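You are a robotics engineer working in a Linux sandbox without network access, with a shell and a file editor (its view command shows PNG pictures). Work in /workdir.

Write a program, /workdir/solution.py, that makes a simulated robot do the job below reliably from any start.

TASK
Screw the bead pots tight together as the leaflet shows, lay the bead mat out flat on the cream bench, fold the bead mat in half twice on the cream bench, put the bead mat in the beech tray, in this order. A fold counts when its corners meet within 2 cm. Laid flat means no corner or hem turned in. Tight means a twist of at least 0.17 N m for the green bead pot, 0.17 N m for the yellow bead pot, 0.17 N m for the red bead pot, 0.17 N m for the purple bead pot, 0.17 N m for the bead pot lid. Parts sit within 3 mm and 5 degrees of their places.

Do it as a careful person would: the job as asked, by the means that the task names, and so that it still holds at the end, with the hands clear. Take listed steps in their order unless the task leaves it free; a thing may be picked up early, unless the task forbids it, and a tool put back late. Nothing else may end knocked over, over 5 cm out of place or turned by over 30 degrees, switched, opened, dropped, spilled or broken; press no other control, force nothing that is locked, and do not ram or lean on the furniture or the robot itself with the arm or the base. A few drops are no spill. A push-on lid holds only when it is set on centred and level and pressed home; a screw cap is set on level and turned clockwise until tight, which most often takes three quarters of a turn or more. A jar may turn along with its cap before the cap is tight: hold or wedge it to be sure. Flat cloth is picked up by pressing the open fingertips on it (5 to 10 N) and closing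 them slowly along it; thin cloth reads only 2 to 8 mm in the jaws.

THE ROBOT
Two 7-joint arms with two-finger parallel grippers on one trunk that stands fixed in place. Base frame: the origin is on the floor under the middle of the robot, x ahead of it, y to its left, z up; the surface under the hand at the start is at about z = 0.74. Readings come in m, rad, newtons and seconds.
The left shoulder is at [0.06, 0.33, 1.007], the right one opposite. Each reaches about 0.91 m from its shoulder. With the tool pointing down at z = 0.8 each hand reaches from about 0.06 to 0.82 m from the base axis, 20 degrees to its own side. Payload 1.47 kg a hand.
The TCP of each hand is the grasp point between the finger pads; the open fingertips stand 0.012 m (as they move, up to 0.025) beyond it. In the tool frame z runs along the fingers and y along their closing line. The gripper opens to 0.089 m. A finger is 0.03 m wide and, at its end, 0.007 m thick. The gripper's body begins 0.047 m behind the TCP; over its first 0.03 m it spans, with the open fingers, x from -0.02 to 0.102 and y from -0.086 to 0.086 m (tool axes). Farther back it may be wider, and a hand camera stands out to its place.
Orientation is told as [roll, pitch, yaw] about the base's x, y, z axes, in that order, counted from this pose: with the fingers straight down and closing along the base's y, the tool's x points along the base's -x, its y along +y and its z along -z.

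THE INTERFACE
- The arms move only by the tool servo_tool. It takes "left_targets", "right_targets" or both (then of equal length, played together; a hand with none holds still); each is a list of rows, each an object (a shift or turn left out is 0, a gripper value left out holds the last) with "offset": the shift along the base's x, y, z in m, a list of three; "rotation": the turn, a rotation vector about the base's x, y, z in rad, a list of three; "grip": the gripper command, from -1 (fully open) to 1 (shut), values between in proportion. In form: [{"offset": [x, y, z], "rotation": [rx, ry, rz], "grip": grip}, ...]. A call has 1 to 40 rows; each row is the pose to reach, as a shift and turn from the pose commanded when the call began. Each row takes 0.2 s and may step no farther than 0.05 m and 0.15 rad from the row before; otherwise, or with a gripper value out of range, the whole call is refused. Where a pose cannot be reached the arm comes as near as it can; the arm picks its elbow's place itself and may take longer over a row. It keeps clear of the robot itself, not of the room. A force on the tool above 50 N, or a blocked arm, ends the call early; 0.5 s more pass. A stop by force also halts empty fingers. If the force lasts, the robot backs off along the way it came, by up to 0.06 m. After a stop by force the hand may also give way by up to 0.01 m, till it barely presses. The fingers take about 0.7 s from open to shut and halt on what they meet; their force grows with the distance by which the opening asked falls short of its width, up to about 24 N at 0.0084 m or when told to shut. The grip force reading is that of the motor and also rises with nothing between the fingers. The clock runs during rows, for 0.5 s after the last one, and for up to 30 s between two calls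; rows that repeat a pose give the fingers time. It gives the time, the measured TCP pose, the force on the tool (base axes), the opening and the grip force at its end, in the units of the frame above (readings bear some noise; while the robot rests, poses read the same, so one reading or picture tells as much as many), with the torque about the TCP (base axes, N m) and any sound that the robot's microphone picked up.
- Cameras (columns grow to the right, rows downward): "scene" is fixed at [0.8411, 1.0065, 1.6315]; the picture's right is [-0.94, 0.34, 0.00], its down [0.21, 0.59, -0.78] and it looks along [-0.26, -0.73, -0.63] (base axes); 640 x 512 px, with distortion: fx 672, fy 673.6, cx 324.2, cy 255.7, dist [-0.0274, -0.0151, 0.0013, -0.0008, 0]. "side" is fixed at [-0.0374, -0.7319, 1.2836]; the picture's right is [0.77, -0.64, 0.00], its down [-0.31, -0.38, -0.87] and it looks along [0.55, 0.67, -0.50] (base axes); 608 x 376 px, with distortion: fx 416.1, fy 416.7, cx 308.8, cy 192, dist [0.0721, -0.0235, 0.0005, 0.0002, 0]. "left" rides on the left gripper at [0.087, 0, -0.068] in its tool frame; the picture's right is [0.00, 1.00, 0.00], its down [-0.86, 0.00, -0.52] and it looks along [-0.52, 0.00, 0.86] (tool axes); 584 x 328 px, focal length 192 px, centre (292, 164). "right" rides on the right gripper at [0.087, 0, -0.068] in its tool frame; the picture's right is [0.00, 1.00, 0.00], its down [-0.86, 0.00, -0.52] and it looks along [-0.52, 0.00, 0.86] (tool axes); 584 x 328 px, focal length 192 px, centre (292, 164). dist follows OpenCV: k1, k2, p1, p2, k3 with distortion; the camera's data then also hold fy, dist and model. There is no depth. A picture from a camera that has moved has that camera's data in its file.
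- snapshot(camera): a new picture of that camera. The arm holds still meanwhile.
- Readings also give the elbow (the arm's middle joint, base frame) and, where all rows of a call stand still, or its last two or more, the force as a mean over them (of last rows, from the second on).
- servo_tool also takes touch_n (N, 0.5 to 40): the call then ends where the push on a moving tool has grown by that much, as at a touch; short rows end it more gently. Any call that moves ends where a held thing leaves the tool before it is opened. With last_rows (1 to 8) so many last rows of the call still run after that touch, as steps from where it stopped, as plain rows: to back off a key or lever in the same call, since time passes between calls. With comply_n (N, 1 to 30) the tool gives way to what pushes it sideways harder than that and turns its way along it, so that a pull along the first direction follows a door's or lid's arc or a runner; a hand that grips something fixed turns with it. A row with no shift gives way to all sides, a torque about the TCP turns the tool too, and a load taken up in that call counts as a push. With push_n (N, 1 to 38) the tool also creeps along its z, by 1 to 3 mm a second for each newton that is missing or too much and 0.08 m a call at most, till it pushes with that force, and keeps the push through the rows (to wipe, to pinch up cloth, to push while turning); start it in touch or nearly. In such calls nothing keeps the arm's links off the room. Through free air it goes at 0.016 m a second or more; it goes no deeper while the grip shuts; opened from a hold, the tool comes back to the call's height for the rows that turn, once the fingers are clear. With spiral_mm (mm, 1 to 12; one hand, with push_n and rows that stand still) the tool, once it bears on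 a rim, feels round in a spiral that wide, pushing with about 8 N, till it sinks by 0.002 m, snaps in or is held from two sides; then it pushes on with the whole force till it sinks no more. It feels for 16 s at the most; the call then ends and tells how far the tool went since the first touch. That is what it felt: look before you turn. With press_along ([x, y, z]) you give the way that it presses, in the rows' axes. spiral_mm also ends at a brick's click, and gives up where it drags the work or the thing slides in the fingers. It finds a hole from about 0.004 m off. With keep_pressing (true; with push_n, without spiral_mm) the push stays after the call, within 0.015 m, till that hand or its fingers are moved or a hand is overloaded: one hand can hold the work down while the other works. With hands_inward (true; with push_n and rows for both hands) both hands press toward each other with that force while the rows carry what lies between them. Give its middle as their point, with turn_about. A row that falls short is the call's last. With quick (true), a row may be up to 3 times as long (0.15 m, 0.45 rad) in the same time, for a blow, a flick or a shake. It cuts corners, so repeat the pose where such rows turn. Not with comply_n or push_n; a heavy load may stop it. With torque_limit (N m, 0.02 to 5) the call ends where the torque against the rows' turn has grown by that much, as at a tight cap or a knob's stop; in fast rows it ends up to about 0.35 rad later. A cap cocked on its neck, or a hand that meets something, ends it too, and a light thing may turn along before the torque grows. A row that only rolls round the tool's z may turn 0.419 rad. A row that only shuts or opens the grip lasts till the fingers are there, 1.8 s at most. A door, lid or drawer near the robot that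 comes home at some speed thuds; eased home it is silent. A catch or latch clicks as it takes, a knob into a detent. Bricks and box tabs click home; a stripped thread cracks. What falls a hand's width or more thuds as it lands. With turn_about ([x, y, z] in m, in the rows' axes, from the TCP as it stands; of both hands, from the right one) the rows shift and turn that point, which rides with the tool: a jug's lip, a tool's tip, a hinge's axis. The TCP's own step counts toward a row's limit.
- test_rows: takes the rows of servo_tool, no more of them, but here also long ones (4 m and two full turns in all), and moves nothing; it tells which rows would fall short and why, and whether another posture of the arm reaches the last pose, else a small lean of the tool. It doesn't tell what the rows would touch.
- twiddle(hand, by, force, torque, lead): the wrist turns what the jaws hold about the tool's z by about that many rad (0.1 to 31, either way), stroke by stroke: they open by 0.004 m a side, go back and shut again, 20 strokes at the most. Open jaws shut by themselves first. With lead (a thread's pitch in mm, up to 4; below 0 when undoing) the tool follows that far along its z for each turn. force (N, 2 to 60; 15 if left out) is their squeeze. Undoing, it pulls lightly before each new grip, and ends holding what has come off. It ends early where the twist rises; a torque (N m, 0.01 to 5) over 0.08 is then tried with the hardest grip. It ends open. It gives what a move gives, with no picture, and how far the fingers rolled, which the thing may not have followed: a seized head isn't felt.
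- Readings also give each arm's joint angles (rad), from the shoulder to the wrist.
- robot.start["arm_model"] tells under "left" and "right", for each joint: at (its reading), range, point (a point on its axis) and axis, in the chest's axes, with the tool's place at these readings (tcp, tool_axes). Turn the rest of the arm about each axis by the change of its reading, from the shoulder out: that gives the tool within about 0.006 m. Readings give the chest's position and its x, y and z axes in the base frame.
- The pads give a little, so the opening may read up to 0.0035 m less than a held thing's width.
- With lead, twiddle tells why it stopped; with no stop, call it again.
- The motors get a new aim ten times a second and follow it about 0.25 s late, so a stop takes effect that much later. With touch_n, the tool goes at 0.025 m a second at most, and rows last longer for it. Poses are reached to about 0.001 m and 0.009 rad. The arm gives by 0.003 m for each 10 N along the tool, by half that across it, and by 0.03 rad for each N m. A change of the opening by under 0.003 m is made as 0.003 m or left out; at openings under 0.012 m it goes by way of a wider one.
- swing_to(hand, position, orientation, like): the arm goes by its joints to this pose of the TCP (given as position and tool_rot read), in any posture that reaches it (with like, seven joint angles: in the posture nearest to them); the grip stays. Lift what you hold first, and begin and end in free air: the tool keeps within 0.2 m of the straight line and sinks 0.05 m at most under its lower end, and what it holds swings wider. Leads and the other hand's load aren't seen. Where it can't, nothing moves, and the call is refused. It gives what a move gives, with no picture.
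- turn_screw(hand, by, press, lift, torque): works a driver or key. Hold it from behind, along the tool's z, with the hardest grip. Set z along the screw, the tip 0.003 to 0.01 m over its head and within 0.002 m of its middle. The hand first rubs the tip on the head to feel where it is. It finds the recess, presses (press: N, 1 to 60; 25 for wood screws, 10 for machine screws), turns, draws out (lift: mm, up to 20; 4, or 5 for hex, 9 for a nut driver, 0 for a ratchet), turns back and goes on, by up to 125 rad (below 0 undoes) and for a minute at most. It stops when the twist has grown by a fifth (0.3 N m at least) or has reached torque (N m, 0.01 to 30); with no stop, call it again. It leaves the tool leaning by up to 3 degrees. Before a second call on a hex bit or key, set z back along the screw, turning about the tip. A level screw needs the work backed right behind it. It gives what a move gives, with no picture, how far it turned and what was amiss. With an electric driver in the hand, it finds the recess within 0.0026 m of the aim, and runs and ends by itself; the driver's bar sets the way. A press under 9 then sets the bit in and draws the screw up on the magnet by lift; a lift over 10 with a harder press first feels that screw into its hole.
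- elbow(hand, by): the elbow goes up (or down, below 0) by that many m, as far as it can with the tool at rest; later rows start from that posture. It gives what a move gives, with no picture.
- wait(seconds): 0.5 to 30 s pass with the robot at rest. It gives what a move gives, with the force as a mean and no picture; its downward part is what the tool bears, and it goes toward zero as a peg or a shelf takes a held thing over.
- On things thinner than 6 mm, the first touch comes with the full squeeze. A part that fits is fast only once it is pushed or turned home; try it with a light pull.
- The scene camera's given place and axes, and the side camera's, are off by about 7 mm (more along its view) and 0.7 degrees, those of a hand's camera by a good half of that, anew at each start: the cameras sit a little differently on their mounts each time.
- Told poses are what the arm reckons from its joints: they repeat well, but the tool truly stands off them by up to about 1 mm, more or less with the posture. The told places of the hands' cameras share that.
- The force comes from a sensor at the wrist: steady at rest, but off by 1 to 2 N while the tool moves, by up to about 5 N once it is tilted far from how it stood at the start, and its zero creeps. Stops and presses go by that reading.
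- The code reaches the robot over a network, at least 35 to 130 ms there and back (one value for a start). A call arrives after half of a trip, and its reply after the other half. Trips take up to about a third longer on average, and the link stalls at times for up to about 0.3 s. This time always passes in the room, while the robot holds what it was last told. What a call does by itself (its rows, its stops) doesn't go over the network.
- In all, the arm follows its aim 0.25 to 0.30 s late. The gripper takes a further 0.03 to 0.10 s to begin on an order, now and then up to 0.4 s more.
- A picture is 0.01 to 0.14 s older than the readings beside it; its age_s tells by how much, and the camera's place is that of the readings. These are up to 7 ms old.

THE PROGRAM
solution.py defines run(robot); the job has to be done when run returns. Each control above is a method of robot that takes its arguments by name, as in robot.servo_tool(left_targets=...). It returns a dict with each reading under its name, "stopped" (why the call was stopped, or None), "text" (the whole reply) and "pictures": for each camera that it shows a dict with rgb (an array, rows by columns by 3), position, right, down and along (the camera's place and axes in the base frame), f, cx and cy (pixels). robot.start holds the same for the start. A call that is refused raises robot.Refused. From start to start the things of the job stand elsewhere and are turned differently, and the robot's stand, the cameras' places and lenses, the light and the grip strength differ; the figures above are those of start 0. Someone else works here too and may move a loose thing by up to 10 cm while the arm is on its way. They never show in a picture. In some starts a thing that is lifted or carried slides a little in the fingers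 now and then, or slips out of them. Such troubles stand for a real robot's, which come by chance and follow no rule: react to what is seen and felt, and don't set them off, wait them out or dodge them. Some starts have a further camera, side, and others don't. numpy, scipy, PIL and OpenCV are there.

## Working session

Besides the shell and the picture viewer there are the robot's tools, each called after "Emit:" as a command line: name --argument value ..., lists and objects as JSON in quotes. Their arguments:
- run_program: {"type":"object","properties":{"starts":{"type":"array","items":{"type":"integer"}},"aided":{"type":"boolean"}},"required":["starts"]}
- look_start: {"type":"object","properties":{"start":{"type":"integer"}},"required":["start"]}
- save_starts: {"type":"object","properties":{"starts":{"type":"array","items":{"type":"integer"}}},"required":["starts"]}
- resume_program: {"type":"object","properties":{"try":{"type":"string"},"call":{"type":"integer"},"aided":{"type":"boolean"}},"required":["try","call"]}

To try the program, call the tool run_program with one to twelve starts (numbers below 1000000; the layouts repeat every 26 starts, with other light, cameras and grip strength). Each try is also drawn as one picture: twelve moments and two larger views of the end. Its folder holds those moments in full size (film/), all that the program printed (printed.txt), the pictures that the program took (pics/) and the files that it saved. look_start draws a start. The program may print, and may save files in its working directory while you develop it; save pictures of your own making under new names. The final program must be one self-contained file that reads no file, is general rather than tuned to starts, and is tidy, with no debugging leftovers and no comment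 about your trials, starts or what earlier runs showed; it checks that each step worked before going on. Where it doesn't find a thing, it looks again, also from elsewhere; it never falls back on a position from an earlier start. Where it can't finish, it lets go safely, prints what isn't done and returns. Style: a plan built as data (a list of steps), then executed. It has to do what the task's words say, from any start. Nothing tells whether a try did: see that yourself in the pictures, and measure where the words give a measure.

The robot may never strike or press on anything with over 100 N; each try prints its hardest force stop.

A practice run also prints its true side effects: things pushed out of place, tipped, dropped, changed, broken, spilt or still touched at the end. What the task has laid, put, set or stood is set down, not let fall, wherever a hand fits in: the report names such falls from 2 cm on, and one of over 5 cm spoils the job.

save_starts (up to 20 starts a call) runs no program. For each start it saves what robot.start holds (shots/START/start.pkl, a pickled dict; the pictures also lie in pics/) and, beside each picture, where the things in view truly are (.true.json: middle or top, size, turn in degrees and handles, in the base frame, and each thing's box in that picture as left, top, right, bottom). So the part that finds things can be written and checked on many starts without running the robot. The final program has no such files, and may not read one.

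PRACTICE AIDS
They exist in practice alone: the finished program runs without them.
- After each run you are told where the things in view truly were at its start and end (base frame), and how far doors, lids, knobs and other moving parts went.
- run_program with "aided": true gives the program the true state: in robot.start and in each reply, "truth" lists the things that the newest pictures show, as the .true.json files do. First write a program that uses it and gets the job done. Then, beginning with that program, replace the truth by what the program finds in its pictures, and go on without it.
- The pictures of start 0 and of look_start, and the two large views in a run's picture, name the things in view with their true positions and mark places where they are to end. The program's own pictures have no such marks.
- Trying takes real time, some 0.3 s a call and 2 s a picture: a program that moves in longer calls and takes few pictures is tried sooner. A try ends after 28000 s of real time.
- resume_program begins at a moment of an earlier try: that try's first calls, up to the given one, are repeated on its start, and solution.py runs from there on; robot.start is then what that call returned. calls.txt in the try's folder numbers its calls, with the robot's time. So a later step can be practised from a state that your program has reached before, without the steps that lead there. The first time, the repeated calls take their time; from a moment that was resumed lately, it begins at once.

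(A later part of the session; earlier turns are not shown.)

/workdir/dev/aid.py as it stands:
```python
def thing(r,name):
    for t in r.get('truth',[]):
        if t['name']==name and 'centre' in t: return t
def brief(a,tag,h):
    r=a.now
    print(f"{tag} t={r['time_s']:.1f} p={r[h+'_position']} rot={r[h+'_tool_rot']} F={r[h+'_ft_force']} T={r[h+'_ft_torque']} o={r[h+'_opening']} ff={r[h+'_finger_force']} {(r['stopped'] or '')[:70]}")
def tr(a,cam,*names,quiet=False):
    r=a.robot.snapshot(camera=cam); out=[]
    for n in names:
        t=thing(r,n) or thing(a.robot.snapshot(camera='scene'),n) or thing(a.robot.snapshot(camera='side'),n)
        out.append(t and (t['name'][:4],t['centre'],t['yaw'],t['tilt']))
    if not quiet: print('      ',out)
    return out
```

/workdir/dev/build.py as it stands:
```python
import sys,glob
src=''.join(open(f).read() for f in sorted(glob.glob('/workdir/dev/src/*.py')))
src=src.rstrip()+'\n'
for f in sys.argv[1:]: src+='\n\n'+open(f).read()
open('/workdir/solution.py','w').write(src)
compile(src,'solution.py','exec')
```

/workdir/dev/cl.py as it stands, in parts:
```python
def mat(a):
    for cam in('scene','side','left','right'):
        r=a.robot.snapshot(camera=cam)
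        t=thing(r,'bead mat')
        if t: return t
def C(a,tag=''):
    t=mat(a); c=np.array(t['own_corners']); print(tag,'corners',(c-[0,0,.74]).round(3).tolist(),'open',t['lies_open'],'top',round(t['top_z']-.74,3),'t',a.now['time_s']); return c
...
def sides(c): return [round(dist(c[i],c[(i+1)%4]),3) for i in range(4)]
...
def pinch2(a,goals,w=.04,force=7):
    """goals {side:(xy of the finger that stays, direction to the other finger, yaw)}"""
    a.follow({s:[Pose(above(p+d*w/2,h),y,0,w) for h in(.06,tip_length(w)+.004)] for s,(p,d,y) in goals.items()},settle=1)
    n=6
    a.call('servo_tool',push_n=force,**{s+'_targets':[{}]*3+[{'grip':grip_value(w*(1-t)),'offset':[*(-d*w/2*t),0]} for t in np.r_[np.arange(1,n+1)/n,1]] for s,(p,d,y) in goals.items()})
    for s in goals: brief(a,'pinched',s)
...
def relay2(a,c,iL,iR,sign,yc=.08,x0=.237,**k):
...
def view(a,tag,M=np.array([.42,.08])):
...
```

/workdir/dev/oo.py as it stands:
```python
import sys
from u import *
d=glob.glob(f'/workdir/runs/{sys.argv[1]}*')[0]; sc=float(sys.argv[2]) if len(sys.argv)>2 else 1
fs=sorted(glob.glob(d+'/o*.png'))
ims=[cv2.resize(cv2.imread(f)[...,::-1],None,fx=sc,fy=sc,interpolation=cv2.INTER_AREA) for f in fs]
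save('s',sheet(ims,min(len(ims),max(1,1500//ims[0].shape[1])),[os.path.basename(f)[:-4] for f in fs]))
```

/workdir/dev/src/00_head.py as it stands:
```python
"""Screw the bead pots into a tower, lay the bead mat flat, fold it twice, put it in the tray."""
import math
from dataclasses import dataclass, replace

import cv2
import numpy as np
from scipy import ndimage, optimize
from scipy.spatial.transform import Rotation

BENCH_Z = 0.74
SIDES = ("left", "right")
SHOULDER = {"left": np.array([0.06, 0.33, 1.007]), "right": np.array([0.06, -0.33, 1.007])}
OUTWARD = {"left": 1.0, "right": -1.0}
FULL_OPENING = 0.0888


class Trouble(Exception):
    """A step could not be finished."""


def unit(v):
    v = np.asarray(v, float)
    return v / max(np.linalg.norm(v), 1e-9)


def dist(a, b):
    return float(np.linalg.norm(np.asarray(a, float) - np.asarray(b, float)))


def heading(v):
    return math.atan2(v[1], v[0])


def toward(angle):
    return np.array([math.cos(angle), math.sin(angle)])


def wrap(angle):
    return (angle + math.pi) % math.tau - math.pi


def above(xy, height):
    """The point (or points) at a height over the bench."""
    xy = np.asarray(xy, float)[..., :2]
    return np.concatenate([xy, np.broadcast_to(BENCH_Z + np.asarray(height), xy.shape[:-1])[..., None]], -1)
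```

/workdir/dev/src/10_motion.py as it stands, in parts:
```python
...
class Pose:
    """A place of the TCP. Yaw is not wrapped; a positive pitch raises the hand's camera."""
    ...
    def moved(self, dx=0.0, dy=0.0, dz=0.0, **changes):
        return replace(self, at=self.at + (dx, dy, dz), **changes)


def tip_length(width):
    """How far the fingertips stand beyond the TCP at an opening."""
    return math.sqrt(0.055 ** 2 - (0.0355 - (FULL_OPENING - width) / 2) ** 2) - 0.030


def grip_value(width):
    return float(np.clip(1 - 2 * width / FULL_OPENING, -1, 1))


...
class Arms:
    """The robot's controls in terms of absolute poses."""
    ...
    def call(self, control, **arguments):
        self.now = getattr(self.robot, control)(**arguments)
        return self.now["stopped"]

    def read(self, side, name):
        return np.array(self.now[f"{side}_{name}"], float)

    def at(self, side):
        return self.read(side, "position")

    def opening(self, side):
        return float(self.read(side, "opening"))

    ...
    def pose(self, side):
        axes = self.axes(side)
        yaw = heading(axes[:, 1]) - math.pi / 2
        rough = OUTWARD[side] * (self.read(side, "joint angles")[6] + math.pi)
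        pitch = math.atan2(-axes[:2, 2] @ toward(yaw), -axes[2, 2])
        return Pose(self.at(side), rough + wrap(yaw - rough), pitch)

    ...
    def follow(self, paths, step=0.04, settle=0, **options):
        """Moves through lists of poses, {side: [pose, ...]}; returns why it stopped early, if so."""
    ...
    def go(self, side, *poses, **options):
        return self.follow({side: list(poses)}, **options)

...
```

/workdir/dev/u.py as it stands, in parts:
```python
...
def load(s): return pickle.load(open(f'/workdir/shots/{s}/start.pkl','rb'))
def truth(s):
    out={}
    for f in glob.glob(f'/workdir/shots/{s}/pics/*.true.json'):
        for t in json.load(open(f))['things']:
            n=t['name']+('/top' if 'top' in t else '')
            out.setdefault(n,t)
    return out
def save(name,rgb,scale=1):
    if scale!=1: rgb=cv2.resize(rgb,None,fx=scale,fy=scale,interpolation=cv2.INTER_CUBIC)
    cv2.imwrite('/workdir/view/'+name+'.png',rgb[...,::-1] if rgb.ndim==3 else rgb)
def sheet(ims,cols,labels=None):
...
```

Emit:
resume_program --try "runs/016_start22" --call 169 --aided true

```text
start 22: the program ran to its end; ended at 418 s after 43 calls; force stops 0; side effects: none; picture: runs/019_start22/film.png
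truly, at the start (base frame, m): blue bead pot middle [0.556, -0.064, 0.756], turned 85.0 degrees; green bead pot middle [0.535, -0.203, 0.756], turned 103.0 degrees; yellow bead pot middle [0.604, 0.233, 0.756], turned -150.0 degrees; red bead pot middle [0.469, -0.09, 0.756], turned 167.0 degrees; purple bead pot middle [0.525, 0.021, 0.756], turned -99.0 degrees; bead pot lid middle [0.536, 0.145, 0.747], turned -20.0 degrees; bead mat middle [0.373, 0.22, 0.755], its own corners [[0.402, 0.361, 0.742], [0.403, 0.237, 0.742], [0.378, 0.174, 0.778], [0.469, 0.24, 0.741]], 31% lying open; cream bench top [0.537, -0.09, 0.74], turned -90.0 degrees; beech tray top [0.418, -0.386, 0.745], turned -90.0 degrees; bead pot leaflet middle [0.73, -0.076, 0.873], turned -90.0 degrees; beech tray middle [0.418, -0.386, 0.752], turned -90.0 degrees
truly, at the end (base frame, m): blue bead pot middle [0.679, 0.44, 0.756], turned -87.0 degrees; green bead pot middle [0.679, 0.44, 0.782], turned 71.0 degrees; yellow bead pot middle [0.679, 0.44, 0.808], turned -54.0 degrees; red bead pot middle [0.679, 0.44, 0.834], turned -155.0 degrees; purple bead pot middle [0.749, 0.331, 0.756], turned -98.0 degrees; bead pot lid middle [0.739, 0.229, 0.747], turned -21.0 degrees; bead mat middle [0.516, 0.073, 0.747], its own corners [[0.563, 0.213, 0.748], [0.54, -0.086, 0.753], [0.6, -0.085, 0.741], [0.551, 0.214, 0.741]], 38% lying open; cream bench top [0.537, -0.09, 0.74], turned -90.0 degrees; beech tray top [0.418, -0.386, 0.745], turned -90.0 degrees; bead pot leaflet middle [0.73, -0.076, 0.873], turned -90.0 degrees
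.3  0.3  0. ] 0.0023 0.0021
0.279 [ 0.  -0.8  0.4] [-0.3  1.   0. ] 0.0023 0.0021
hung corners [[0.533, 0.219, 0.269], [0.552, -0.075, 0.266], [0.592, -0.133, 0.117], [0.542, 0.2, 0.024]] open 0.24 top 0.28 t 358.9
released t=365.5 p=[0.2868, 0.2452, 0.7664] rot=[0.0, -0.007, -0.002] F=[0.4, -0.3, 0.8] T=[-0.05, 0.04, 0.01] o=0.0497 ff=0.7 
released t=365.5 p=[0.2866, -0.0853, 0.766] rot=[0.0, 0.0, -0.002] F=[-0.3, 0.4, 0.2] T=[0.0, -0.04, -0.01] o=0.0497 ff=0.1 
relay-1 [[0.257, 0.233, 0.002], [0.265, -0.115, 0.01], [0.505, -0.115, 0.002], [0.492, 0.236, 0.001]] open 0.96 top 0.016 t 371.2 [0.348, 0.24, 0.351, 0.235]
pinched t=376.8 p=[0.4767, 0.1913, 0.7667] rot=[-0.002, -0.003, 0.034] F=[-0.8, 2.2, 7.5] T=[-0.06, -0.01, 0.0] o=0.0048 ff=3.4 
pinched t=376.8 p=[0.4868, -0.0712, 0.7664] rot=[0.004, -0.007, 0.035] F=[-0.2, -1.6, 6.4] T=[-0.02, -0.08, -0.01] o=0.0032 ff=4.2 
0.263 [-0.3  0.2  0.2] [-0.3  0.  -0.1] 0.0021 0.0028
0.27 [-0.1  0.   0.6] [-0.2  0.  -0.1] 0.0021 0.0028
0.277 [-0.2 -0.1  0.5] [-0.4  0.2 -0.2] 0.0021 0.0028
0.284 [0.  0.2 0.3] [-0.1  0.2 -0.1] 0.0021 0.0028
0.291 [-0.1 -0.4  0.5] [-0.3  1.  -0.2] 0.0021 0.0028
hung corners [[0.206, 0.246, 0.094], [0.21, -0.102, 0.111], [0.242, -0.084, 0.242], [0.251, 0.245, 0.241]] open 0.21 top 0.283 t 385.8
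released t=392.4 p=[0.537, 0.2509, 0.7675] rot=[-0.002, 0.004, 0.0] F=[-0.3, -0.1, 0.7] T=[-0.03, -0.04, 0.0] o=0.0499 ff=0.4 
released t=392.4 p=[0.537, -0.0899, 0.7654] rot=[0.007, -0.002, -0.005] F=[-0.2, 0.1, 0.2] T=[-0.01, -0.02, 0.01] o=0.0499 ff=0.0 
relay1 [[0.327, 0.255, 0.001], [0.339, -0.096, 0.011], [0.574, -0.088, 0.001], [0.556, 0.214, 0.001]] open 0.86 top 0.02 t 397.6 [0.351, 0.235, 0.303, 0.233]
pinched t=404.5 p=[0.348, 0.2077, 0.7671] rot=[0.0, -0.005, 0.032] F=[-0.2, 1.7, 8.5] T=[0.02, 0.1, -0.04] o=0.0023 ff=25.6 
pinched t=404.5 p=[0.3568, -0.0514, 0.7666] rot=[0.003, 0.0, 0.03] F=[0.0, -1.8, 7.0] T=[-0.03, -0.01, 0.01] o=0.0039 ff=5.6 
over corners [[0.511, 0.171, 0.004], [0.539, -0.06, 0.007], [0.598, -0.085, 0.001], [0.554, 0.205, 0.001]] open 0.35 top 0.048 t 408.4
released t=411.6 p=[0.5397, 0.1984, 0.7692] rot=[0.002, 0.005, 0.033] F=[0.0, -0.1, 0.6] T=[-0.02, 0.0, -0.01] o=0.0497 ff=0.1 
released t=411.6 p=[0.5549, -0.0697, 0.7683] rot=[-0.004, 0.002, 0.037] F=[-0.3, 0.4, 0.8] T=[0.02, -0.01, 0.0] o=0.0499 ff=0.0 
fold1 [[0.563, 0.213, 0.008], [0.54, -0.086, 0.013], [0.6, -0.085, 0.001], [0.551, 0.214, 0.001]] open 0.38 top 0.038 t 417.1 [0.3, 0.061, 0.303, 0.014]
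```

```bash
cd /workdir/dev; python3 oo.py 019; head -14 ../runs/019*/printed.txt
```

```text
pinched t=351.4 p=[0.3469, 0.21, 0.7667] rot=[0.002, -0.002, 0.061] F=[-1.2, 1.3, 8.2] T=[-0.01, 0.06, 0.0] o=0.0023 ff=10.0 
pinched t=351.4 p=[0.3632, -0.0478, 0.7663] rot=[0.005, -0.004, 0.059] F=[0.2, -1.5, 6.4] T=[-0.03, -0.03, 0.03] o=0.0021 ff=26.2 
0.258 [0.  0.1 0.5] [-0.4 -0.1  0.1] 0.0023 0.0021
0.265 [-0.2  0.1  0.2] [-0.2  0.1  0.1] 0.0023 0.0021
0.272 [-0.3  0.2  0.3] [-0.3  0.3  0. ] 0.0023 0.0021
0.279 [ 0.  -0.8  0.4] [-0.3  1.   0. ] 0.0023 0.0021
hung corners [[0.533, 0.219, 0.269], [0.552, -0.075, 0.266], [0.592, -0.133, 0.117], [0.542, 0.2, 0.024]] open 0.24 top 0.28 t 358.9
released t=365.5 p=[0.2868, 0.2452, 0.7664] rot=[0.0, -0.007, -0.002] F=[0.4, -0.3, 0.8] T=[-0.05, 0.04, 0.01] o=0.0497 ff=0.7 
released t=365.5 p=[0.2866, -0.0853, 0.766] rot=[0.0, 0.0, -0.002] F=[-0.3, 0.4, 0.2] T=[0.0, -0.04, -0.01] o=0.0497 ff=0.1 
relay-1 [[0.257, 0.233, 0.002], [0.265, -0.115, 0.01], [0.505, -0.115, 0.002], [0.492, 0.236, 0.001]] open 0.96 top 0.016 t 371.2 [0.348, 0.24, 0.351, 0.235]
pinched t=376.8 p=[0.4767, 0.1913, 0.7667] rot=[-0.002, -0.003, 0.034] F=[-0.8, 2.2, 7.5] T=[-0.06, -0.01, 0.0] o=0.0048 ff=3.4 
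pinched t=376.8 p=[0.4868, -0.0712, 0.7664] rot=[0.004, -0.007, 0.035] F=[-0.2, -1.6, 6.4] T=[-0.02, -0.08, -0.01] o=0.0032 ff=4.2 
0.263 [-0.3  0.2  0.2] [-0.3  0.  -0.1] 0.0021 0.0028
0.27 [-0.1  0.   0.6] [-0.2  0.  -0.1] 0.0021 0.0028
```

View /workdir/view/s.png

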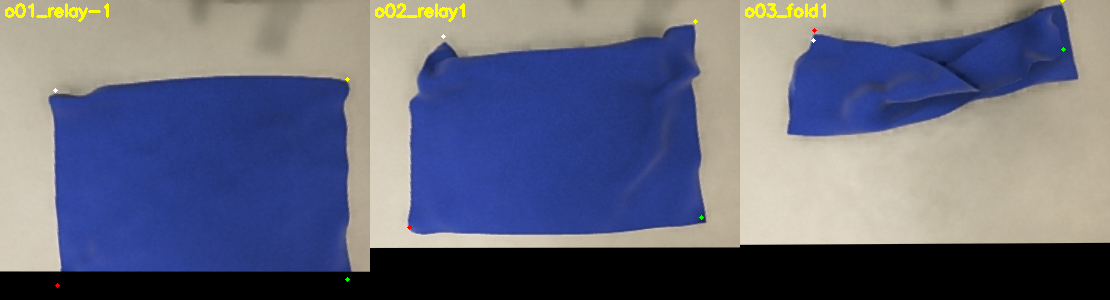

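```bash
cd /workdir; cat >> dev/cl.py <<'E'
def pinch3(a,goals,w=.04,force=7,h0=0):
    """goals {side:(xy,yaw)} symmetric"""
    a.follow({s:[Pose(above(p,h),y,0,w) for h in(.07,tip_length(w)+.004+h0)] for s,(p,y) in goals.items()},settle=1)
    n=7
    a.call('servo_tool',push_n=force,**{s+'_targets':[{}]*4+[{'grip':grip_value(w*(1-t))} for t in np.r_[np.arange(1,n+1)/n,1]] for s in goals})
    for s in goals: brief(a,'pinched',s)
def drop(a,hands,w=.025):
    a.call('servo_tool',**{s+'_targets':[{'grip':grip_value(w)}] for s in hands})
    a.follow({s:[a.pose(s).moved(dz=.08)] for s in hands},step=.03)
def fold1(a,c,sign=1):
    L=(c[0]+c[3])[:2]/2; R=(c[1]+c[2])[:2]/2
    if L[1]<R[1]: L,R=R,L
    u=unit(L-R); y=heading(u)
    pinch3(a,{'left':(L-u*.018,y),'right':(R+u*.018,y-math.pi)})
    P={s:a.at(s)[:2] for s in SIDES}; Y={s:a.pose(s).yaw for s in SIDES}; n=sign*toward(y-math.pi/2)
    a.follow({s:[Pose(above(P[s]-n*.0,.17),Y[s])] for s in SIDES},step=.025,settle=2); C(a,'hung'); brief(a,'','left'); brief(a,'','right')
    a.follow({s:[Pose(above(P[s]+n*d,h),Y[s]) for d,h in((-.06,.17),(.08,.04),(.11,.032))] for s in SIDES},step=.025,settle=1); C(a,'laid')
    drop(a,SIDES)
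    return view(a,'fold1')
E
cat > dev/exp.py <<'E'
def run(robot):
    a=Arms(robot)
    c=np.array([[0.289, 0.298, 0.022], [0.465, 0.048, 0.001], [0.286, -0.092, 0.017], [0.488, 0.18, 0.001]])
    g={}
    hem=heading(c[3][:2]-c[2][:2]); e=toward(hem); n=toward(hem+math.pi/2)
    pinch2(a,{'left':(c[3][:2]-e*.044+n*.018,e,hem-math.pi/2),'right':(c[2][:2]+e*.044+n*.012,-e,hem-math.pi/2)})
    global edge_pinch
    keep=edge_pinch; edge_pinch=lambda *x,**k:.26
    c=relay2(a,c,3,2,1); edge_pinch=keep
    c=relay2(a,c,0,1,-1,x0=.265)
    a.call('wait',seconds=.5)
    c=fold1(a,c)
    a.call('wait',seconds=.5)
E
sed -i 's/a.go(.right.,Pose(above(M+\[.12,0\],.27),0,.35,.088))/a.go("right",Pose(above(M+[.05,0],.27),0,.4,.088))/' dev/cl.py
python3 dev/build.py dev/aid.py dev/cl.py dev/exp.py
```

```text
(no output)
```

Emit:
resume_program --try "runs/015_start22" --call 109 --aided true

```text
start 22: the program ran to its end; ended at 295 s after 45 calls; force stops 3, the hardest at 60 N; side effects: none; picture: runs/020_start22/film.png
truly, at the start (base frame, m): blue bead pot middle [0.556, -0.064, 0.756], turned 85.0 degrees; green bead pot middle [0.535, -0.203, 0.756], turned 103.0 degrees; yellow bead pot middle [0.604, 0.233, 0.756], turned -150.0 degrees; red bead pot middle [0.469, -0.09, 0.756], turned 167.0 degrees; purple bead pot middle [0.525, 0.021, 0.756], turned -99.0 degrees; bead pot lid middle [0.536, 0.145, 0.747], turned -20.0 degrees; bead mat middle [0.373, 0.22, 0.755], its own corners [[0.402, 0.361, 0.742], [0.403, 0.237, 0.742], [0.378, 0.174, 0.778], [0.469, 0.24, 0.741]], 31% lying open; cream bench top [0.537, -0.09, 0.74], turned -90.0 degrees; beech tray top [0.418, -0.386, 0.745], turned -90.0 degrees; bead pot leaflet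 middle [0.73, -0.076, 0.873], turned -90.0 degrees; beech tray middle [0.418, -0.386, 0.752], turned -90.0 degrees
truly, at the end (base frame, m): blue bead pot middle [0.679, 0.44, 0.756], turned -87.0 degrees; green bead pot middle [0.679, 0.44, 0.782], turned 71.0 degrees; yellow bead pot middle [0.679, 0.44, 0.808], turned -54.0 degrees; red bead pot middle [0.679, 0.44, 0.834], turned -155.0 degrees; purple bead pot middle [0.749, 0.331, 0.756], turned -98.0 degrees; bead pot lid middle [0.739, 0.229, 0.747], turned -21.0 degrees; bead mat middle [0.405, -0.029, 0.757], its own corners [[0.429, 0.074, 0.766], [0.42, -0.085, 0.741], [0.316, -0.008, 0.742], [0.489, -0.087, 0.742]], 28% lying open; cream bench top [0.537, -0.09, 0.74], turned -90.0 degrees; beech tray top [0.418, -0.386, 0.745], turned -90.0 degrees; bead pot leaflet middle [0.73, -0.076, 0.873], turned -90.0 degrees
.001], [0.231, 0.111, 0.001], [0.235, 0.234, 0.249]] open 0.26 top 0.27 t 223.8
released t=230.6 p=[0.5371, 0.2498, 0.7673] rot=[-0.002, 0.0, -0.002] F=[0.1, -0.1, 0.7] T=[0.01, -0.01, 0.0] o=0.0499 ff=0.1 
released t=230.6 p=[0.5363, -0.0891, 0.7634] rot=[-0.002, -0.005, 0.005] F=[-0.4, 0.2, -0.1] T=[-0.01, -0.04, 0.0] o=0.0499 ff=0.0 
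relay1 [[0.32, 0.243, 0.004], [0.435, 0.137, 0.001], [0.295, 0.2, 0.006], [0.557, 0.241, 0.023]] open 0.41 top 0.026 t 236.2 [0.156, 0.154, 0.266, 0.238]
pinched t=241.5 p=[0.3564, 0.226, 0.7688] rot=[-0.033, 0.016, 0.834] F=[-24.4, 36.8, 5.6] T=[-1.51, -1.41, -0.25] o=0.0069 ff=7.3 
pinched t=241.5 p=[0.4154, 0.1501, 0.7717] rot=[0.051, -0.016, 0.797] F=[24.6, -35.2, 8.9] T=[1.94, 1.57, 0.49] o=0.0016 ff=25.7 
0.096 [18.5  5.5 -0.1] [-18.   -4.9  -0.4] 0.0023 0.0021
0.103 [31.4  5.9 -0.2] [-31.7  -6.1   0.8] 0.0023 0.0021
0.11 [44.7  2.1 -1.9] [-46.3  -2.3   1.8] 0.0023 0.0021
0.117 [ 0.3  0.2 -0.1] [-0.6 -0.9  0.1] 0.0023 0.0021
0.124 [ 0.1  0.2 -0.3] [-0.5  0.2  0. ] 0.0023 0.0021
hung corners [[0.584, 0.135, 0.25], [0.581, -0.016, 0.168], [0.544, 0.02, 0.155], [0.701, 0.053, 0.135]] open 0.22 top 0.281 t 250.2
released t=256.8 p=[0.3157, 0.1673, 0.7664] rot=[-0.002, 0.0, 0.0] F=[0.2, 0.0, 0.4] T=[-0.02, 0.03, 0.01] o=0.0499 ff=0.0 
released t=256.8 p=[0.3151, -0.0075, 0.7667] rot=[-0.005, -0.002, -0.002] F=[-0.8, 0.4, 3.0] T=[0.01, -0.04, 0.01] o=0.0497 ff=0.1 
relay-1 [[0.317, 0.166, 0.001], [0.372, -0.045, 0.001], [0.258, 0.004, 0.001], [0.467, -0.004, 0.016]] open 0.36 top 0.035 t 262.2 [0.218, 0.124, 0.21, 0.227]
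pinched t=278.0 p=[0.3841, 0.092, 0.7674] rot=[-0.023, 0.046, 0.923] F=[1.3, 3.1, 6.4] T=[-0.26, 0.17, 0.06] o=0.0 ff=16.7 
pinched t=278.0 p=[0.3271, -0.0245, 0.7677] rot=[-0.044, 0.089, -2.235] F=[-3.6, -2.0, 7.5] T=[0.21, -0.16, 0.05] o=0.0037 ff=25.8 
hung corners [[0.328, 0.1, 0.016], [0.36, -0.04, 0.109], [0.308, -0.014, 0.031], [0.488, -0.026, 0.001]] open 0.22 top 0.161 t 280.2
 t=280.2 p=[0.3849, 0.0969, 0.9064] rot=[0.0, 0.018, 0.93] F=[4.6, 9.7, -1.9] T=[-0.71, 0.29, -0.12] o=0.0 ff=16.5 
 t=280.2 p=[0.3257, -0.029, 0.9063] rot=[-0.005, 0.017, -2.232] F=[-4.6, -9.9, 1.7] T=[0.97, -0.39, 0.1] o=0.0037 ff=25.9 
laid corners [[0.434, 0.072, 0.019], [0.418, -0.081, 0.0], [0.318, -0.017, 0.002], [0.488, -0.087, 0.004]] open 0.26 top 0.068 t 283.9
fold1 [[0.429, 0.074, 0.026], [0.42, -0.085, 0.001], [0.316, -0.008, 0.002], [0.489, -0.087, 0.002]] open 0.28 top 0.066 t 293.6 [0.161, 0.129, 0.19, 0.173]
```

```bash
cd /workdir/dev; python3 oo.py 020; grep -n "wait" ../runs/020*/calls.txt | tail -3
```

```text
109:109 208.9 s wait
142:142 263.4 s wait
154:154 294.7 s wait
```

View /workdir/view/s.png

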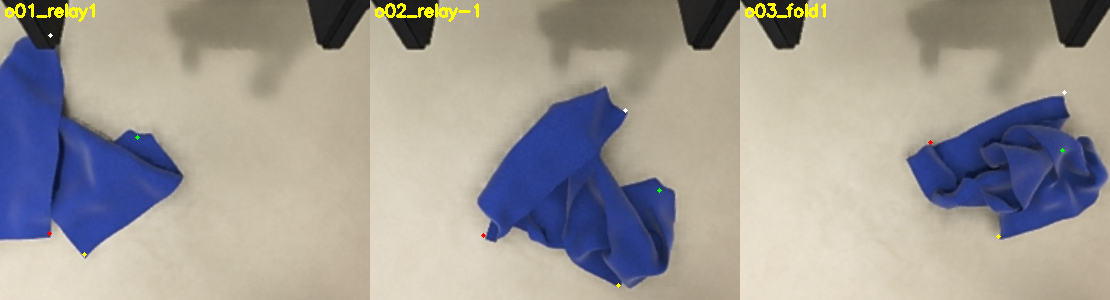

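```bash
cd /workdir; head -5 runs/020*/printed.txt | cut -c1-200; grep -h pinched runs/01[4-9]*/printed.txt | cut -c1-170
```

```text
pinched t=215.0 p=[0.448, 0.155, 0.7665] rot=[-0.002, 0.0, -0.64] F=[0.2, 0.9, 6.0] T=[-0.03, -0.05, 0.01] o=0.0021 ff=26.0 
pinched t=215.0 p=[0.3026, -0.049, 0.767] rot=[-0.002, 0.0, -0.644] F=[-1.1, -0.9, 5.9] T=[-0.05, -0.04, -0.01] o=0.0 ff=21.4 
0.26 [ 0.   0.3 -0.4] [-0.4  0.   0. ] 0.0021 0.0
0.267 [ 0.1  0.1 -0.3] [-0.4  0.1  0.1] 0.0021 0.0
0.274 [ 0.   0.1 -0.4] [-0.5  0.2  0. ] 0.0021 0.0
pinched t=157.7 p=[0.4055, 0.3429, 0.7665] rot=[-0.002, -0.006, 0.001] F=[-0.3, -1.1, 6.9] T=[-0.06, 0.03, 0.0] o=0.0023 ff=25.6 
pinched t=180.6 p=[0.3929, -0.05, 0.7668] rot=[0.004, -0.007, -0.005] F=[-0.7, -0.4, 6.9] T=[-0.03, -0.1, -0.01] o=0.0 ff=20.8 
pinched t=187.8 p=[0.4246, 0.0061, 0.7668] rot=[0.002, 0.0, -1.564] F=[-0.7, -0.1, 6.4] T=[0.04, -0.02, 0.0] o=0.0023 ff=26.2 
pinched t=227.3 p=[0.4594, 0.1726, 0.7666] rot=[0.0, 0.007, 0.201] F=[-0.2, 0.2, 6.2] T=[-0.02, -0.01, -0.01] o=0.0023 ff=26.0 
pinched t=227.3 p=[0.3077, -0.0696, 0.7652] rot=[0.0, 0.002, -2.344] F=[-1.7, -0.3, 6.9] T=[0.0, -0.01, -0.02] o=0.0032 ff=7.7 
pinched t=271.8 p=[0.551, 0.2302, 0.7668] rot=[-0.011, -0.011, -0.058] F=[-1.0, -3.5, 7.5] T=[-0.21, -0.02, -0.02] o=0.0099 ff=24.9 
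pinched t=271.8 p=[0.5338, -0.0629, 0.7671] rot=[0.011, -0.007, -0.047] F=[0.5, 3.9, 5.7] T=[0.12, -0.11, 0.04] o=0.0028 ff=7.4 
pinched t=316.4 p=[0.5563, 0.2227, 0.7665] rot=[-0.003, -0.008, 1.618] F=[-0.5, 0.3, 7.8] T=[-0.05, 0.03, 0.0] o=0.0032 ff=4.0 
pinched t=316.4 p=[0.5703, -0.0612, 0.7666] rot=[0.002, 0.004, -1.524] F=[-1.6, -0.6, 8.3] T=[0.0, -0.04, 0.0] o=0.0032 ff=4.4 
pinched t=351.4 p=[0.3469, 0.21, 0.7667] rot=[0.002, -0.002, 0.061] F=[-1.2, 1.3, 8.2] T=[-0.01, 0.06, 0.0] o=0.0023 ff=10.0 
pinched t=351.4 p=[0.3632, -0.0478, 0.7663] rot=[0.005, -0.004, 0.059] F=[0.2, -1.5, 6.4] T=[-0.03, -0.03, 0.03] o=0.0021 ff=26.2 
pinched t=376.8 p=[0.4767, 0.1913, 0.7667] rot=[-0.002, -0.003, 0.034] F=[-0.8, 2.2, 7.5] T=[-0.06, -0.01, 0.0] o=0.0048 ff=3.4 
pinched t=376.8 p=[0.4868, -0.0712, 0.7664] rot=[0.004, -0.007, 0.035] F=[-0.2, -1.6, 6.4] T=[-0.02, -0.08, -0.01] o=0.0032 ff=4.2 
pinched t=404.5 p=[0.348, 0.2077, 0.7671] rot=[0.0, -0.005, 0.032] F=[-0.2, 1.7, 8.5] T=[0.02, 0.1, -0.04] o=0.0023 ff=25.6 
pinched t=404.5 p=[0.3568, -0.0514, 0.7666] rot=[0.003, 0.0, 0.03] F=[0.0, -1.8, 7.0] T=[-0.03, -0.01, 0.01] o=0.0039 ff=5.6 
```

```bash
cd /workdir; cat >> dev/cl.py <<'E'
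def fold2(a,c,h='right',w=.06,force=9):
    A=(c[0]+c[3])[:2]/2; B=(c[1]+c[2])[:2]/2
    u=unit(A-B) if A[1]>B[1] else unit(B-A); y=heading(u)-math.pi/2
    n=toward(y); m=(A+B)/2
    sp=np.sign((np.array(mat(a)['centre'][:2])-m)@n)*n
    p=m+sp*.055
    pinch3(a,{h:(p,y)},w,force)
    if a.opening(h)<.001: return
    a.go(h,Pose(above(p,.23),y),step=.025,settle=2); C(a,'hung2'); brief(a,'',h)
    a.robot.snapshot(camera='side')
    a.go(h,*[Pose(above(p+u*d,z),y) for d,z in((.05,.225),(-.13,.05),(-.16,.036))],step=.025,settle=1); C(a,'laid2')
    drop(a,[h],.03)
    return view(a,'fold2')
E
cat > dev/exp.py <<'E'
def run(robot):
    a=Arms(robot)
    c=np.array([[0.325, 0.254, 0.741], [0.347, -0.092, 0.753], [0.531, -0.092, 0.741], [0.569, 0.256, 0.741]])
    c=relay2(a,c,0,1,-1,x0=.265)
    if c[:,2].max()>.77 or min(sides(c))<.2: return
    a.call('wait',seconds=.5)
    c=fold1(a,c)
    a.call('wait',seconds=.5)
    if min(sides(c))>.05: return
    c=fold2(a,c)
    a.call('wait',seconds=.5)
E
python3 dev/build.py dev/aid.py dev/cl.py dev/exp.py
```

```text
(no output)
```

Emit:
resume_program --try "runs/016_start22" --call 169 --aided true

```text
start 22: the program ran to its end; ended at 421 s after 42 calls; force stops 0; side effects: none; picture: runs/021_start22/film.png
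truly, at the start (base frame, m): blue bead pot middle [0.556, -0.064, 0.756], turned 85.0 degrees; green bead pot middle [0.535, -0.203, 0.756], turned 103.0 degrees; yellow bead pot middle [0.604, 0.233, 0.756], turned -150.0 degrees; red bead pot middle [0.469, -0.09, 0.756], turned 167.0 degrees; purple bead pot middle [0.525, 0.021, 0.756], turned -99.0 degrees; bead pot lid middle [0.536, 0.145, 0.747], turned -20.0 degrees; bead mat middle [0.373, 0.22, 0.755], its own corners [[0.402, 0.361, 0.742], [0.403, 0.237, 0.742], [0.378, 0.174, 0.778], [0.469, 0.24, 0.741]], 31% lying open; cream bench top [0.537, -0.09, 0.74], turned -90.0 degrees; beech tray top [0.418, -0.386, 0.745], turned -90.0 degrees; bead pot leaflet middle [0.73, -0.076, 0.873], turned -90.0 degrees; beech tray middle [0.418, -0.386, 0.752], turned -90.0 degrees
truly, at the end (base frame, m): blue bead pot middle [0.679, 0.44, 0.756], turned -87.0 degrees; green bead pot middle [0.679, 0.44, 0.782], turned 71.0 degrees; yellow bead pot middle [0.679, 0.44, 0.808], turned -54.0 degrees; red bead pot middle [0.679, 0.44, 0.834], turned -155.0 degrees; purple bead pot middle [0.749, 0.331, 0.756], turned -98.0 degrees; bead pot lid middle [0.739, 0.229, 0.747], turned -21.0 degrees; bead mat middle [0.489, -0.039, 0.751], its own corners [[0.417, 0.04, 0.741], [0.466, -0.001, 0.741], [0.483, 0.002, 0.744], [0.446, 0.044, 0.744]], 25% lying open; cream bench top [0.537, -0.09, 0.74], turned -90.0 degrees; beech tray top [0.418, -0.386, 0.745], turned -90.0 degrees; bead pot leaflet middle [0.73, -0.076, 0.873], turned -90.0 degrees
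0.0 
pinched t=351.4 p=[0.3632, -0.0478, 0.7663] rot=[0.005, -0.004, 0.059] F=[0.2, -1.5, 6.4] T=[-0.03, -0.03, 0.03] o=0.0021 ff=26.2 
0.258 [-0.2  0.   0.4] [-0.5 -0.1  0.1] 0.0023 0.0021
0.265 [0.  0.2 0.2] [-0.2  0.   0. ] 0.0023 0.0021
0.272 [0.  0.2 0.4] [-0.4  0.1  0.1] 0.0023 0.0021
0.279 [-0.2 -0.6  0.4] [-0.2  1.2  0.1] 0.0023 0.0021
hung corners [[0.562, 0.219, 0.27], [0.58, -0.075, 0.265], [0.627, -0.132, 0.116], [0.565, 0.2, 0.026]] open 0.24 top 0.279 t 359.1
released t=365.7 p=[0.3151, 0.2457, 0.7671] rot=[-0.004, 0.004, 0.007] F=[0.0, 0.1, 0.7] T=[-0.02, 0.0, 0.0] o=0.0497 ff=0.1 
released t=365.7 p=[0.3146, -0.0849, 0.7659] rot=[-0.002, 0.002, 0.009] F=[-0.3, 0.2, 0.1] T=[-0.02, -0.02, -0.01] o=0.0497 ff=0.0 
relay-1 [[0.281, 0.207, 0.001], [0.292, -0.118, 0.01], [0.535, -0.112, 0.001], [0.496, 0.236, 0.001]] open 0.9 top 0.023 t 371.2 [0.325, 0.243, 0.35, 0.217]
pinched t=385.2 p=[0.3915, 0.2022, 0.7667] rot=[0.0, 0.005, 1.646] F=[-0.5, 0.2, 5.7] T=[-0.03, -0.01, 0.02] o=0.0023 ff=25.8 
pinched t=385.2 p=[0.4138, -0.0959, 0.7666] rot=[0.002, 0.009, -1.496] F=[-1.2, 0.7, 8.3] T=[0.02, -0.01, 0.01] o=0.0039 ff=3.6 
hung corners [[0.386, 0.223, 0.034], [0.398, -0.113, 0.04], [0.413, -0.124, 0.035], [0.387, 0.227, 0.042]] open 0.15 top 0.157 t 387.5
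 t=387.5 p=[0.39, 0.2034, 0.9084] rot=[-0.002, -0.002, 1.648] F=[-0.3, 0.0, 0.3] T=[-0.02, -0.06, 0.01] o=0.0023 ff=26.3 
 t=387.5 p=[0.4125, -0.0972, 0.9071] rot=[-0.009, -0.003, -1.495] F=[-0.4, 0.0, 0.1] T=[0.02, -0.04, -0.01] o=0.0023 ff=25.9 
laid corners [[0.389, 0.228, 0.001], [0.445, -0.114, 0.012], [0.441, -0.126, 0.002], [0.404, 0.227, 0.003]] open 0.48 top 0.022 t 391.0
fold1 [[0.387, 0.227, 0.001], [0.441, -0.112, 0.012], [0.438, -0.124, 0.002], [0.4, 0.227, 0.004]] open 0.5 top 0.019 t 400.0 [0.343, 0.016, 0.353, 0.013]
pinched t=408.1 p=[0.4729, 0.0641, 0.7686] rot=[0.003, -0.005, 0.138] F=[-1.0, -0.1, 10.4] T=[0.07, 0.03, 0.0] o=0.0076 ff=16.9 
hung2 corners [[0.437, 0.066, 0.039], [0.453, 0.018, 0.043], [0.465, 0.033, 0.031], [0.465, 0.074, 0.042]] open 0.12 top 0.225 t 410.9
 t=410.9 p=[0.4689, 0.0591, 0.9633] rot=[-0.003, 0.007, 0.129] F=[-0.2, 0.1, -0.2] T=[-0.01, -0.02, 0.0] o=0.0039 ff=6.5 
laid2 corners [[0.418, 0.04, 0.001], [0.466, -0.002, 0.001], [0.483, 0.002, 0.003], [0.447, 0.043, 0.004]] open 0.24 top 0.039 t 415.1
fold2 [[0.417, 0.04, 0.001], [0.466, -0.001, 0.001], [0.483, 0.002, 0.004], [0.446, 0.044, 0.004]] open 0.25 top 0.042 t 420.2 [0.064, 0.018, 0.056, 0.029]
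```

```bash
cd /workdir/dev; python3 oo.py 021; grep -n "wait" ../runs/021*/calls.txt | tail -3
```

```text
185:185 372.4 s wait
197:197 401.1 s wait
211:211 421.4 s wait
```

View /workdir/view/s.png

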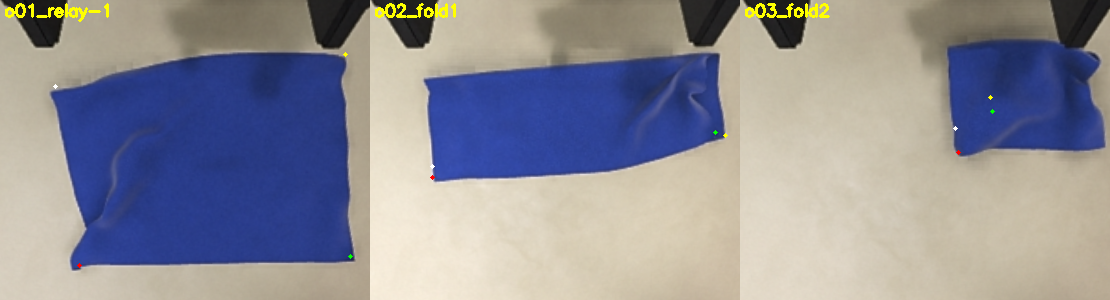

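```bash
cd /workdir; cat > dev/src/20_view.py <<'E'
# ---------------------------------------------------------------- pictures

class Grid:
    """Square cells on the bench plane; rows run along x, columns along y."""

    def __init__(self, low, high, cell):
        self.low, self.cell = np.asarray(low, float), cell
        self.xs, self.ys = (np.arange(a, b, cell) for a, b in zip(low, high))
        self.points = np.stack(np.meshgrid(self.xs, self.ys, indexing="ij"), -1)

    @classmethod
    def around(cls, xy, reach, cell):
        return cls(np.asarray(xy)[:2] - reach, np.asarray(xy)[:2] + reach, cell)

    def place(self, index):
        return self.low + np.asarray(index) * self.cell

    def best(self, values):
        index = np.unravel_index(np.argmax(values), values.shape)
        return self.place(index), float(values[index])

    def value(self, values, xy):
        index = np.moveaxis((np.asarray(xy) - self.low) / self.cell, -1, 0)
        return ndimage.map_coordinates(values.astype(np.float32), index, order=1)

    def ring_mean(self, values, inner, outer):
        span = np.arange(-round(outer / self.cell), round(outer / self.cell) + 1) * self.cell
        radius = np.hypot(*np.meshgrid(span, span))
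        kernel = ((radius >= inner) & (radius <= outer)).astype(np.float32)
        return cv2.filter2D(values.astype(np.float32), -1, kernel / kernel.sum())


class Camera:
    """What is learnt about a hand's camera: how it sits on its mount and how it shows the bench."""

    def __init__(self):
        self.mount = np.zeros(6)
        self.bench_chroma = None


class View:
    """A picture, with its colours told against those of the bench."""

    def __init__(self, picture, camera):
        self.camera = camera
        self.origin = np.array(picture["position"], float)
        self.frame = np.array([picture[axis] for axis in ("right", "down", "along")], float)
        self.focal = np.array([picture["f"], picture.get("fy", picture["f"])], float)
        self.centre = np.array([picture["cx"], picture["cy"]], float)
        self.lens = picture.get("dist")
        red, green, blue = np.moveaxis(np.log(np.asarray(picture["rgb"], np.float32) + 8), -1, 0)
        self.light = (red + green + blue) / 3
        self.chroma = (red - green) / math.sqrt(2) + 1j * (red + green - 2 * blue) / math.sqrt(6)
        self.take_out_bench()
        self.clear = self.not_fingers()

    def take_out_bench(self):
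        if self.camera.bench_chroma is None:
            patch = above(Grid.around(self.origin[:2] + (0.17, 0.0), (0.13, 0.35), 0.005).points, 0.0)
            bright = self.sample(self.light, patch, np.nan)
            bright = bright > np.nanpercentile(bright, 45)
            self.camera.bench_chroma = complex(*(np.median(self.sample(part, patch)[bright])
                                                 for part in (self.chroma.real, self.chroma.imag)))
        self.chroma -= self.camera.bench_chroma
        bench = (np.abs(self.chroma) < 0.06) & (self.light > np.percentile(self.light, 30))
        self.light -= np.median(self.light[bench]) if bench.sum() > 500 else np.percentile(self.light, 90)

    def not_fingers(self):
        tint = cv2.GaussianBlur((self.chroma * toward_hue(MAT_HUE)).real, (0, 0), 1.5)
        dark = ((self.light < -1.15) & (tint < 0.33)).astype(np.uint8)
        dark = cv2.morphologyEx(dark, cv2.MORPH_OPEN, np.ones((5, 5), np.uint8))
        return 1.0 - cv2.dilate(dark, np.ones((5, 5), np.uint8)).astype(np.float32)

    def pixels(self, points, mount=None):
        mount = self.camera.mount if mount is None else mount
        seen = ((points - self.origin) @ self.frame.T - mount[:3]) @ Rotation.from_rotvec(mount[3:]).as_matrix()
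        flat = seen[..., :2] / np.maximum(seen[..., 2:], 1e-3)
        if self.lens is not None:
            k1, k2, p1, p2, k3 = self.lens
            flat = np.clip(flat, -2.0, 2.0)
            square = (flat ** 2).sum(-1, keepdims=True)
            flat = (flat * (1 + square * (k1 + square * (k2 + square * k3)))
                    + 2 * flat * (flat @ (p2, p1))[..., None] + square * (p2, p1))
        return self.centre + self.focal * flat

    @staticmethod
    def at_pixels(image, pixels, outside=0.0):
        table = pixels.reshape(-1, pixels.shape[-2], 2).astype(np.float32)
        values = cv2.remap(np.ascontiguousarray(image, np.float32), np.clip(table, -9, 9999), None,
                           cv2.INTER_LINEAR, borderValue=outside)
        return values.reshape(pixels.shape[:-1])

    def sample(self, image, points, outside=0.0):
        return self.at_pixels(image, self.pixels(points), outside)

    def tint(self, hue, strength):
        """Each pixel's share, 0 to 1, of a colour."""
        turned = self.chroma * toward_hue(hue)
        return np.clip((turned.real - 1.5 * np.maximum(np.abs(turned.imag) - 0.03, 0)) / strength, 0, 1)

    def speckle(self):
        """How busy the picture is about each pixel."""
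        fine = cv2.GaussianBlur(self.light, (0, 0), 0.7) - cv2.GaussianBlur(self.light, (0, 0), 1.8)
        return cv2.GaussianBlur(np.abs(fine), (0, 0), 2.0)


def toward_hue(hue):
    return np.complex64(np.exp(-1j * math.radians(hue)))


E
python3 - <<'E'
s=open('/workdir/dev/src/00_head.py').read()
s=s.replace('''FULL_OPENING = 0.0888
''','''FULL_OPENING = 0.0888

BENCH_SIZE = np.array([0.60, 1.22])
LEAFLET_WIDTH, LEAFLET_DEPTH, LEAFLET_HEIGHT = 0.42, 0.195, 0.265
TRAY_SIZE, TRAY_HEIGHT, TRAY_FLOOR, TRAY_HUE = np.array([0.26, 0.23]), 0.025, 0.005, 58
MAT_LONG, MAT_SHORT, MAT_HUE = 0.35, 0.25, -105
POT_RADIUS, BEAD_RADIUS, BEAD_HEIGHT, POT_PITCH = 0.025, 0.021, 0.025, 0.026


@dataclass(frozen=True)
class Part:
    """A pot or the lid; hue and strength are those of its colour against the cream bench."""
    name: str
    hue: float
    strength: float
    height: float = 0.031


BLUE = Part("blue bead pot", -110, 0.60)
LID = Part("bead pot lid", -103, 0.14, 0.013)
TOWER = (BLUE, Part("green bead pot", 178, 0.38), Part("yellow bead pot", 80, 0.55),
         Part("red bead pot", 20, 0.52), Part("purple bead pot", -64, 0.48), LID)
''')
open('/workdir/dev/src/00_head.py','w').write(s)
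E
cat > dev/S.py <<'E'
import glob
exec(''.join(open(f).read() for f in sorted(glob.glob('/workdir/dev/src/*.py'))))
E
cd dev; python3 - <<'E'
from u import *
from S import *
print(set(('dist' in load(s)['pictures'][c], load(s)['pictures'][c]['rgb'].shape, round(load(s)['pictures'][c]['f'])) for s in range(40) for c in SIDES))
ims=[]
for s in (0,1,5,12,14,17,21,24):
    r=load(s); t=truth(s); v=View(r['pictures']['left'],Camera())
    b=np.array(t['blue bead pot']['centre']); m=np.array(t['bead mat']['centre'])
    g=Grid.around((b+m)[:2]/2,(.12,.16),.0017); P=above(g.points,.015)
    sp=v.speckle()
    f=lambda im:(np.clip(v.sample(im,P),0,1)*255).astype(np.uint8)[::-1,::-1]
    rgb=np.dstack([f(r['pictures']['left']['rgb'][...,k]/255) for k in range(3)])
    ims+=[rgb,f(v.tint(BLUE.hue,BLUE.strength)*v.clear),f(sp/.08),f(v.light*.6+.9)]
save('s',sheet(ims,8))
E
```

```text
{(False, (328, 584, 3), 192)}
```

View /workdir/view/s.png

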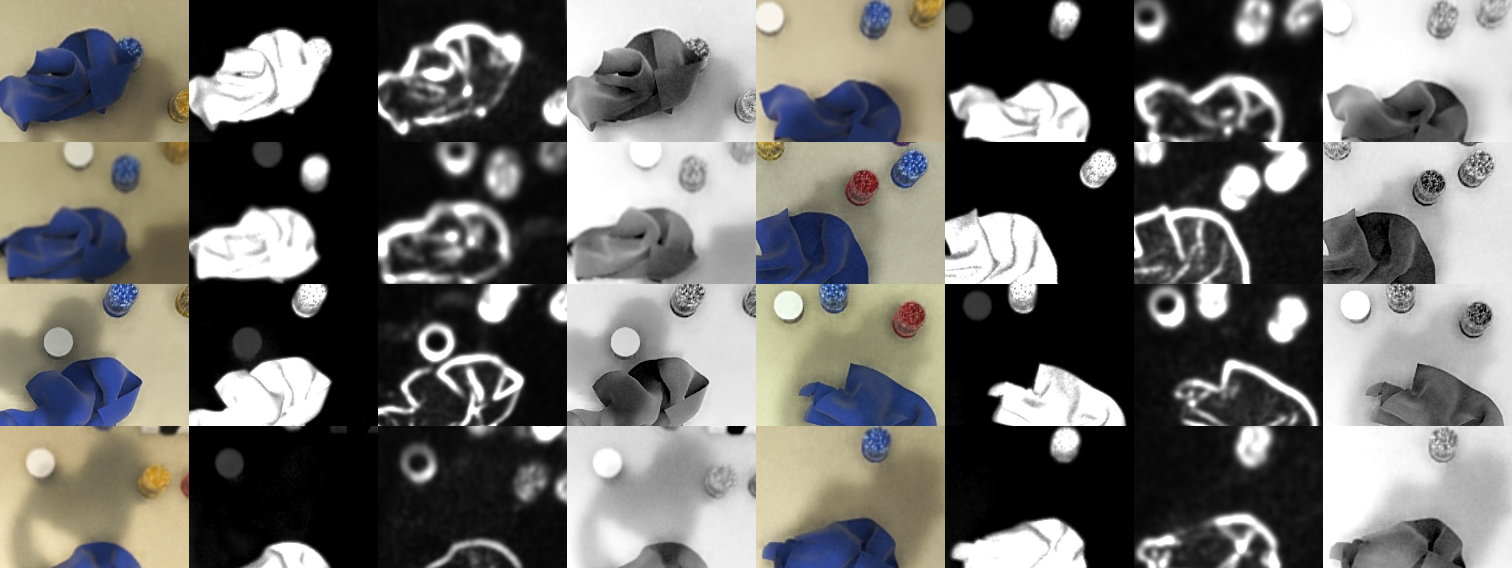

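```bash
cd /workdir; python3 - <<'E'
import sys; sys.path.insert(0,'dev')
from u import *
print(np.array([[*load(s)['left_position'],*load(s)['right_position']] for s in range(40)]).round(2)[[0,1,2,3,7,9,18,21]])
A=np.array([[*load(s)['left_position'],*load(s)['right_position']] for s in range(40) if s!=18]); print(A.min(0),A.max(0))
E
cat > dev/exp.py <<'E'
import pickle
def run(robot):
    a=Arms(robot); out=[(s,robot.start['pictures'][s]) for s in SIDES]
    y0=(a.at('left')[1]+a.at('right')[1])/2-.04
    def shots():
        for s in SIDES: out.append((s,robot.snapshot(camera=s)['pictures'][s]))
    a.follow({s:[Pose(above((.42,y0+OUTWARD[s]*.3),.27),0,.25)] for s in SIDES},settle=1); shots()
    a.follow({s:[Pose(above((.47,y0-.04+OUTWARD[s]*.2),.17),OUTWARD[s]*.8,0)] for s in SIDES})
    for turn in (2.2,1.7):
        n=math.ceil(turn/.4)
        a.call('servo_tool',**{s+'_targets':[{'rotation':[0,0,OUTWARD[s]*turn*min(1,(i+1)/n)]} for i in range(n+1)] for s in SIDES}); shots()
    pickle.dump(out,open('survey.pkl','wb'))
E
python3 dev/build.py dev/aid.py dev/exp.py
```

```text
[[ 0.44  0.22  0.99  0.44 -0.15  0.99]
 [ 0.44  0.14  1.06  0.48 -0.29  0.99]
 [ 0.44  0.25  1.09  0.37 -0.12  1.08]
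 [ 0.45  0.09  0.99  0.41 -0.22  1.09]
 [ 0.39  0.06  1.1   0.39 -0.25  1.1 ]
 [ 0.46  0.05  0.99  0.39 -0.37  1.06]
 [ 0.39  0.53  1.02  0.46  0.05  1.02]
 [ 0.44  0.13  1.    0.42 -0.2   1.07]]
[ 0.3592  0.0489  0.9882  0.3368 -0.6195  0.9894] [ 0.5013  0.3307  1.0986  0.4941 -0.0715  1.0975]
```

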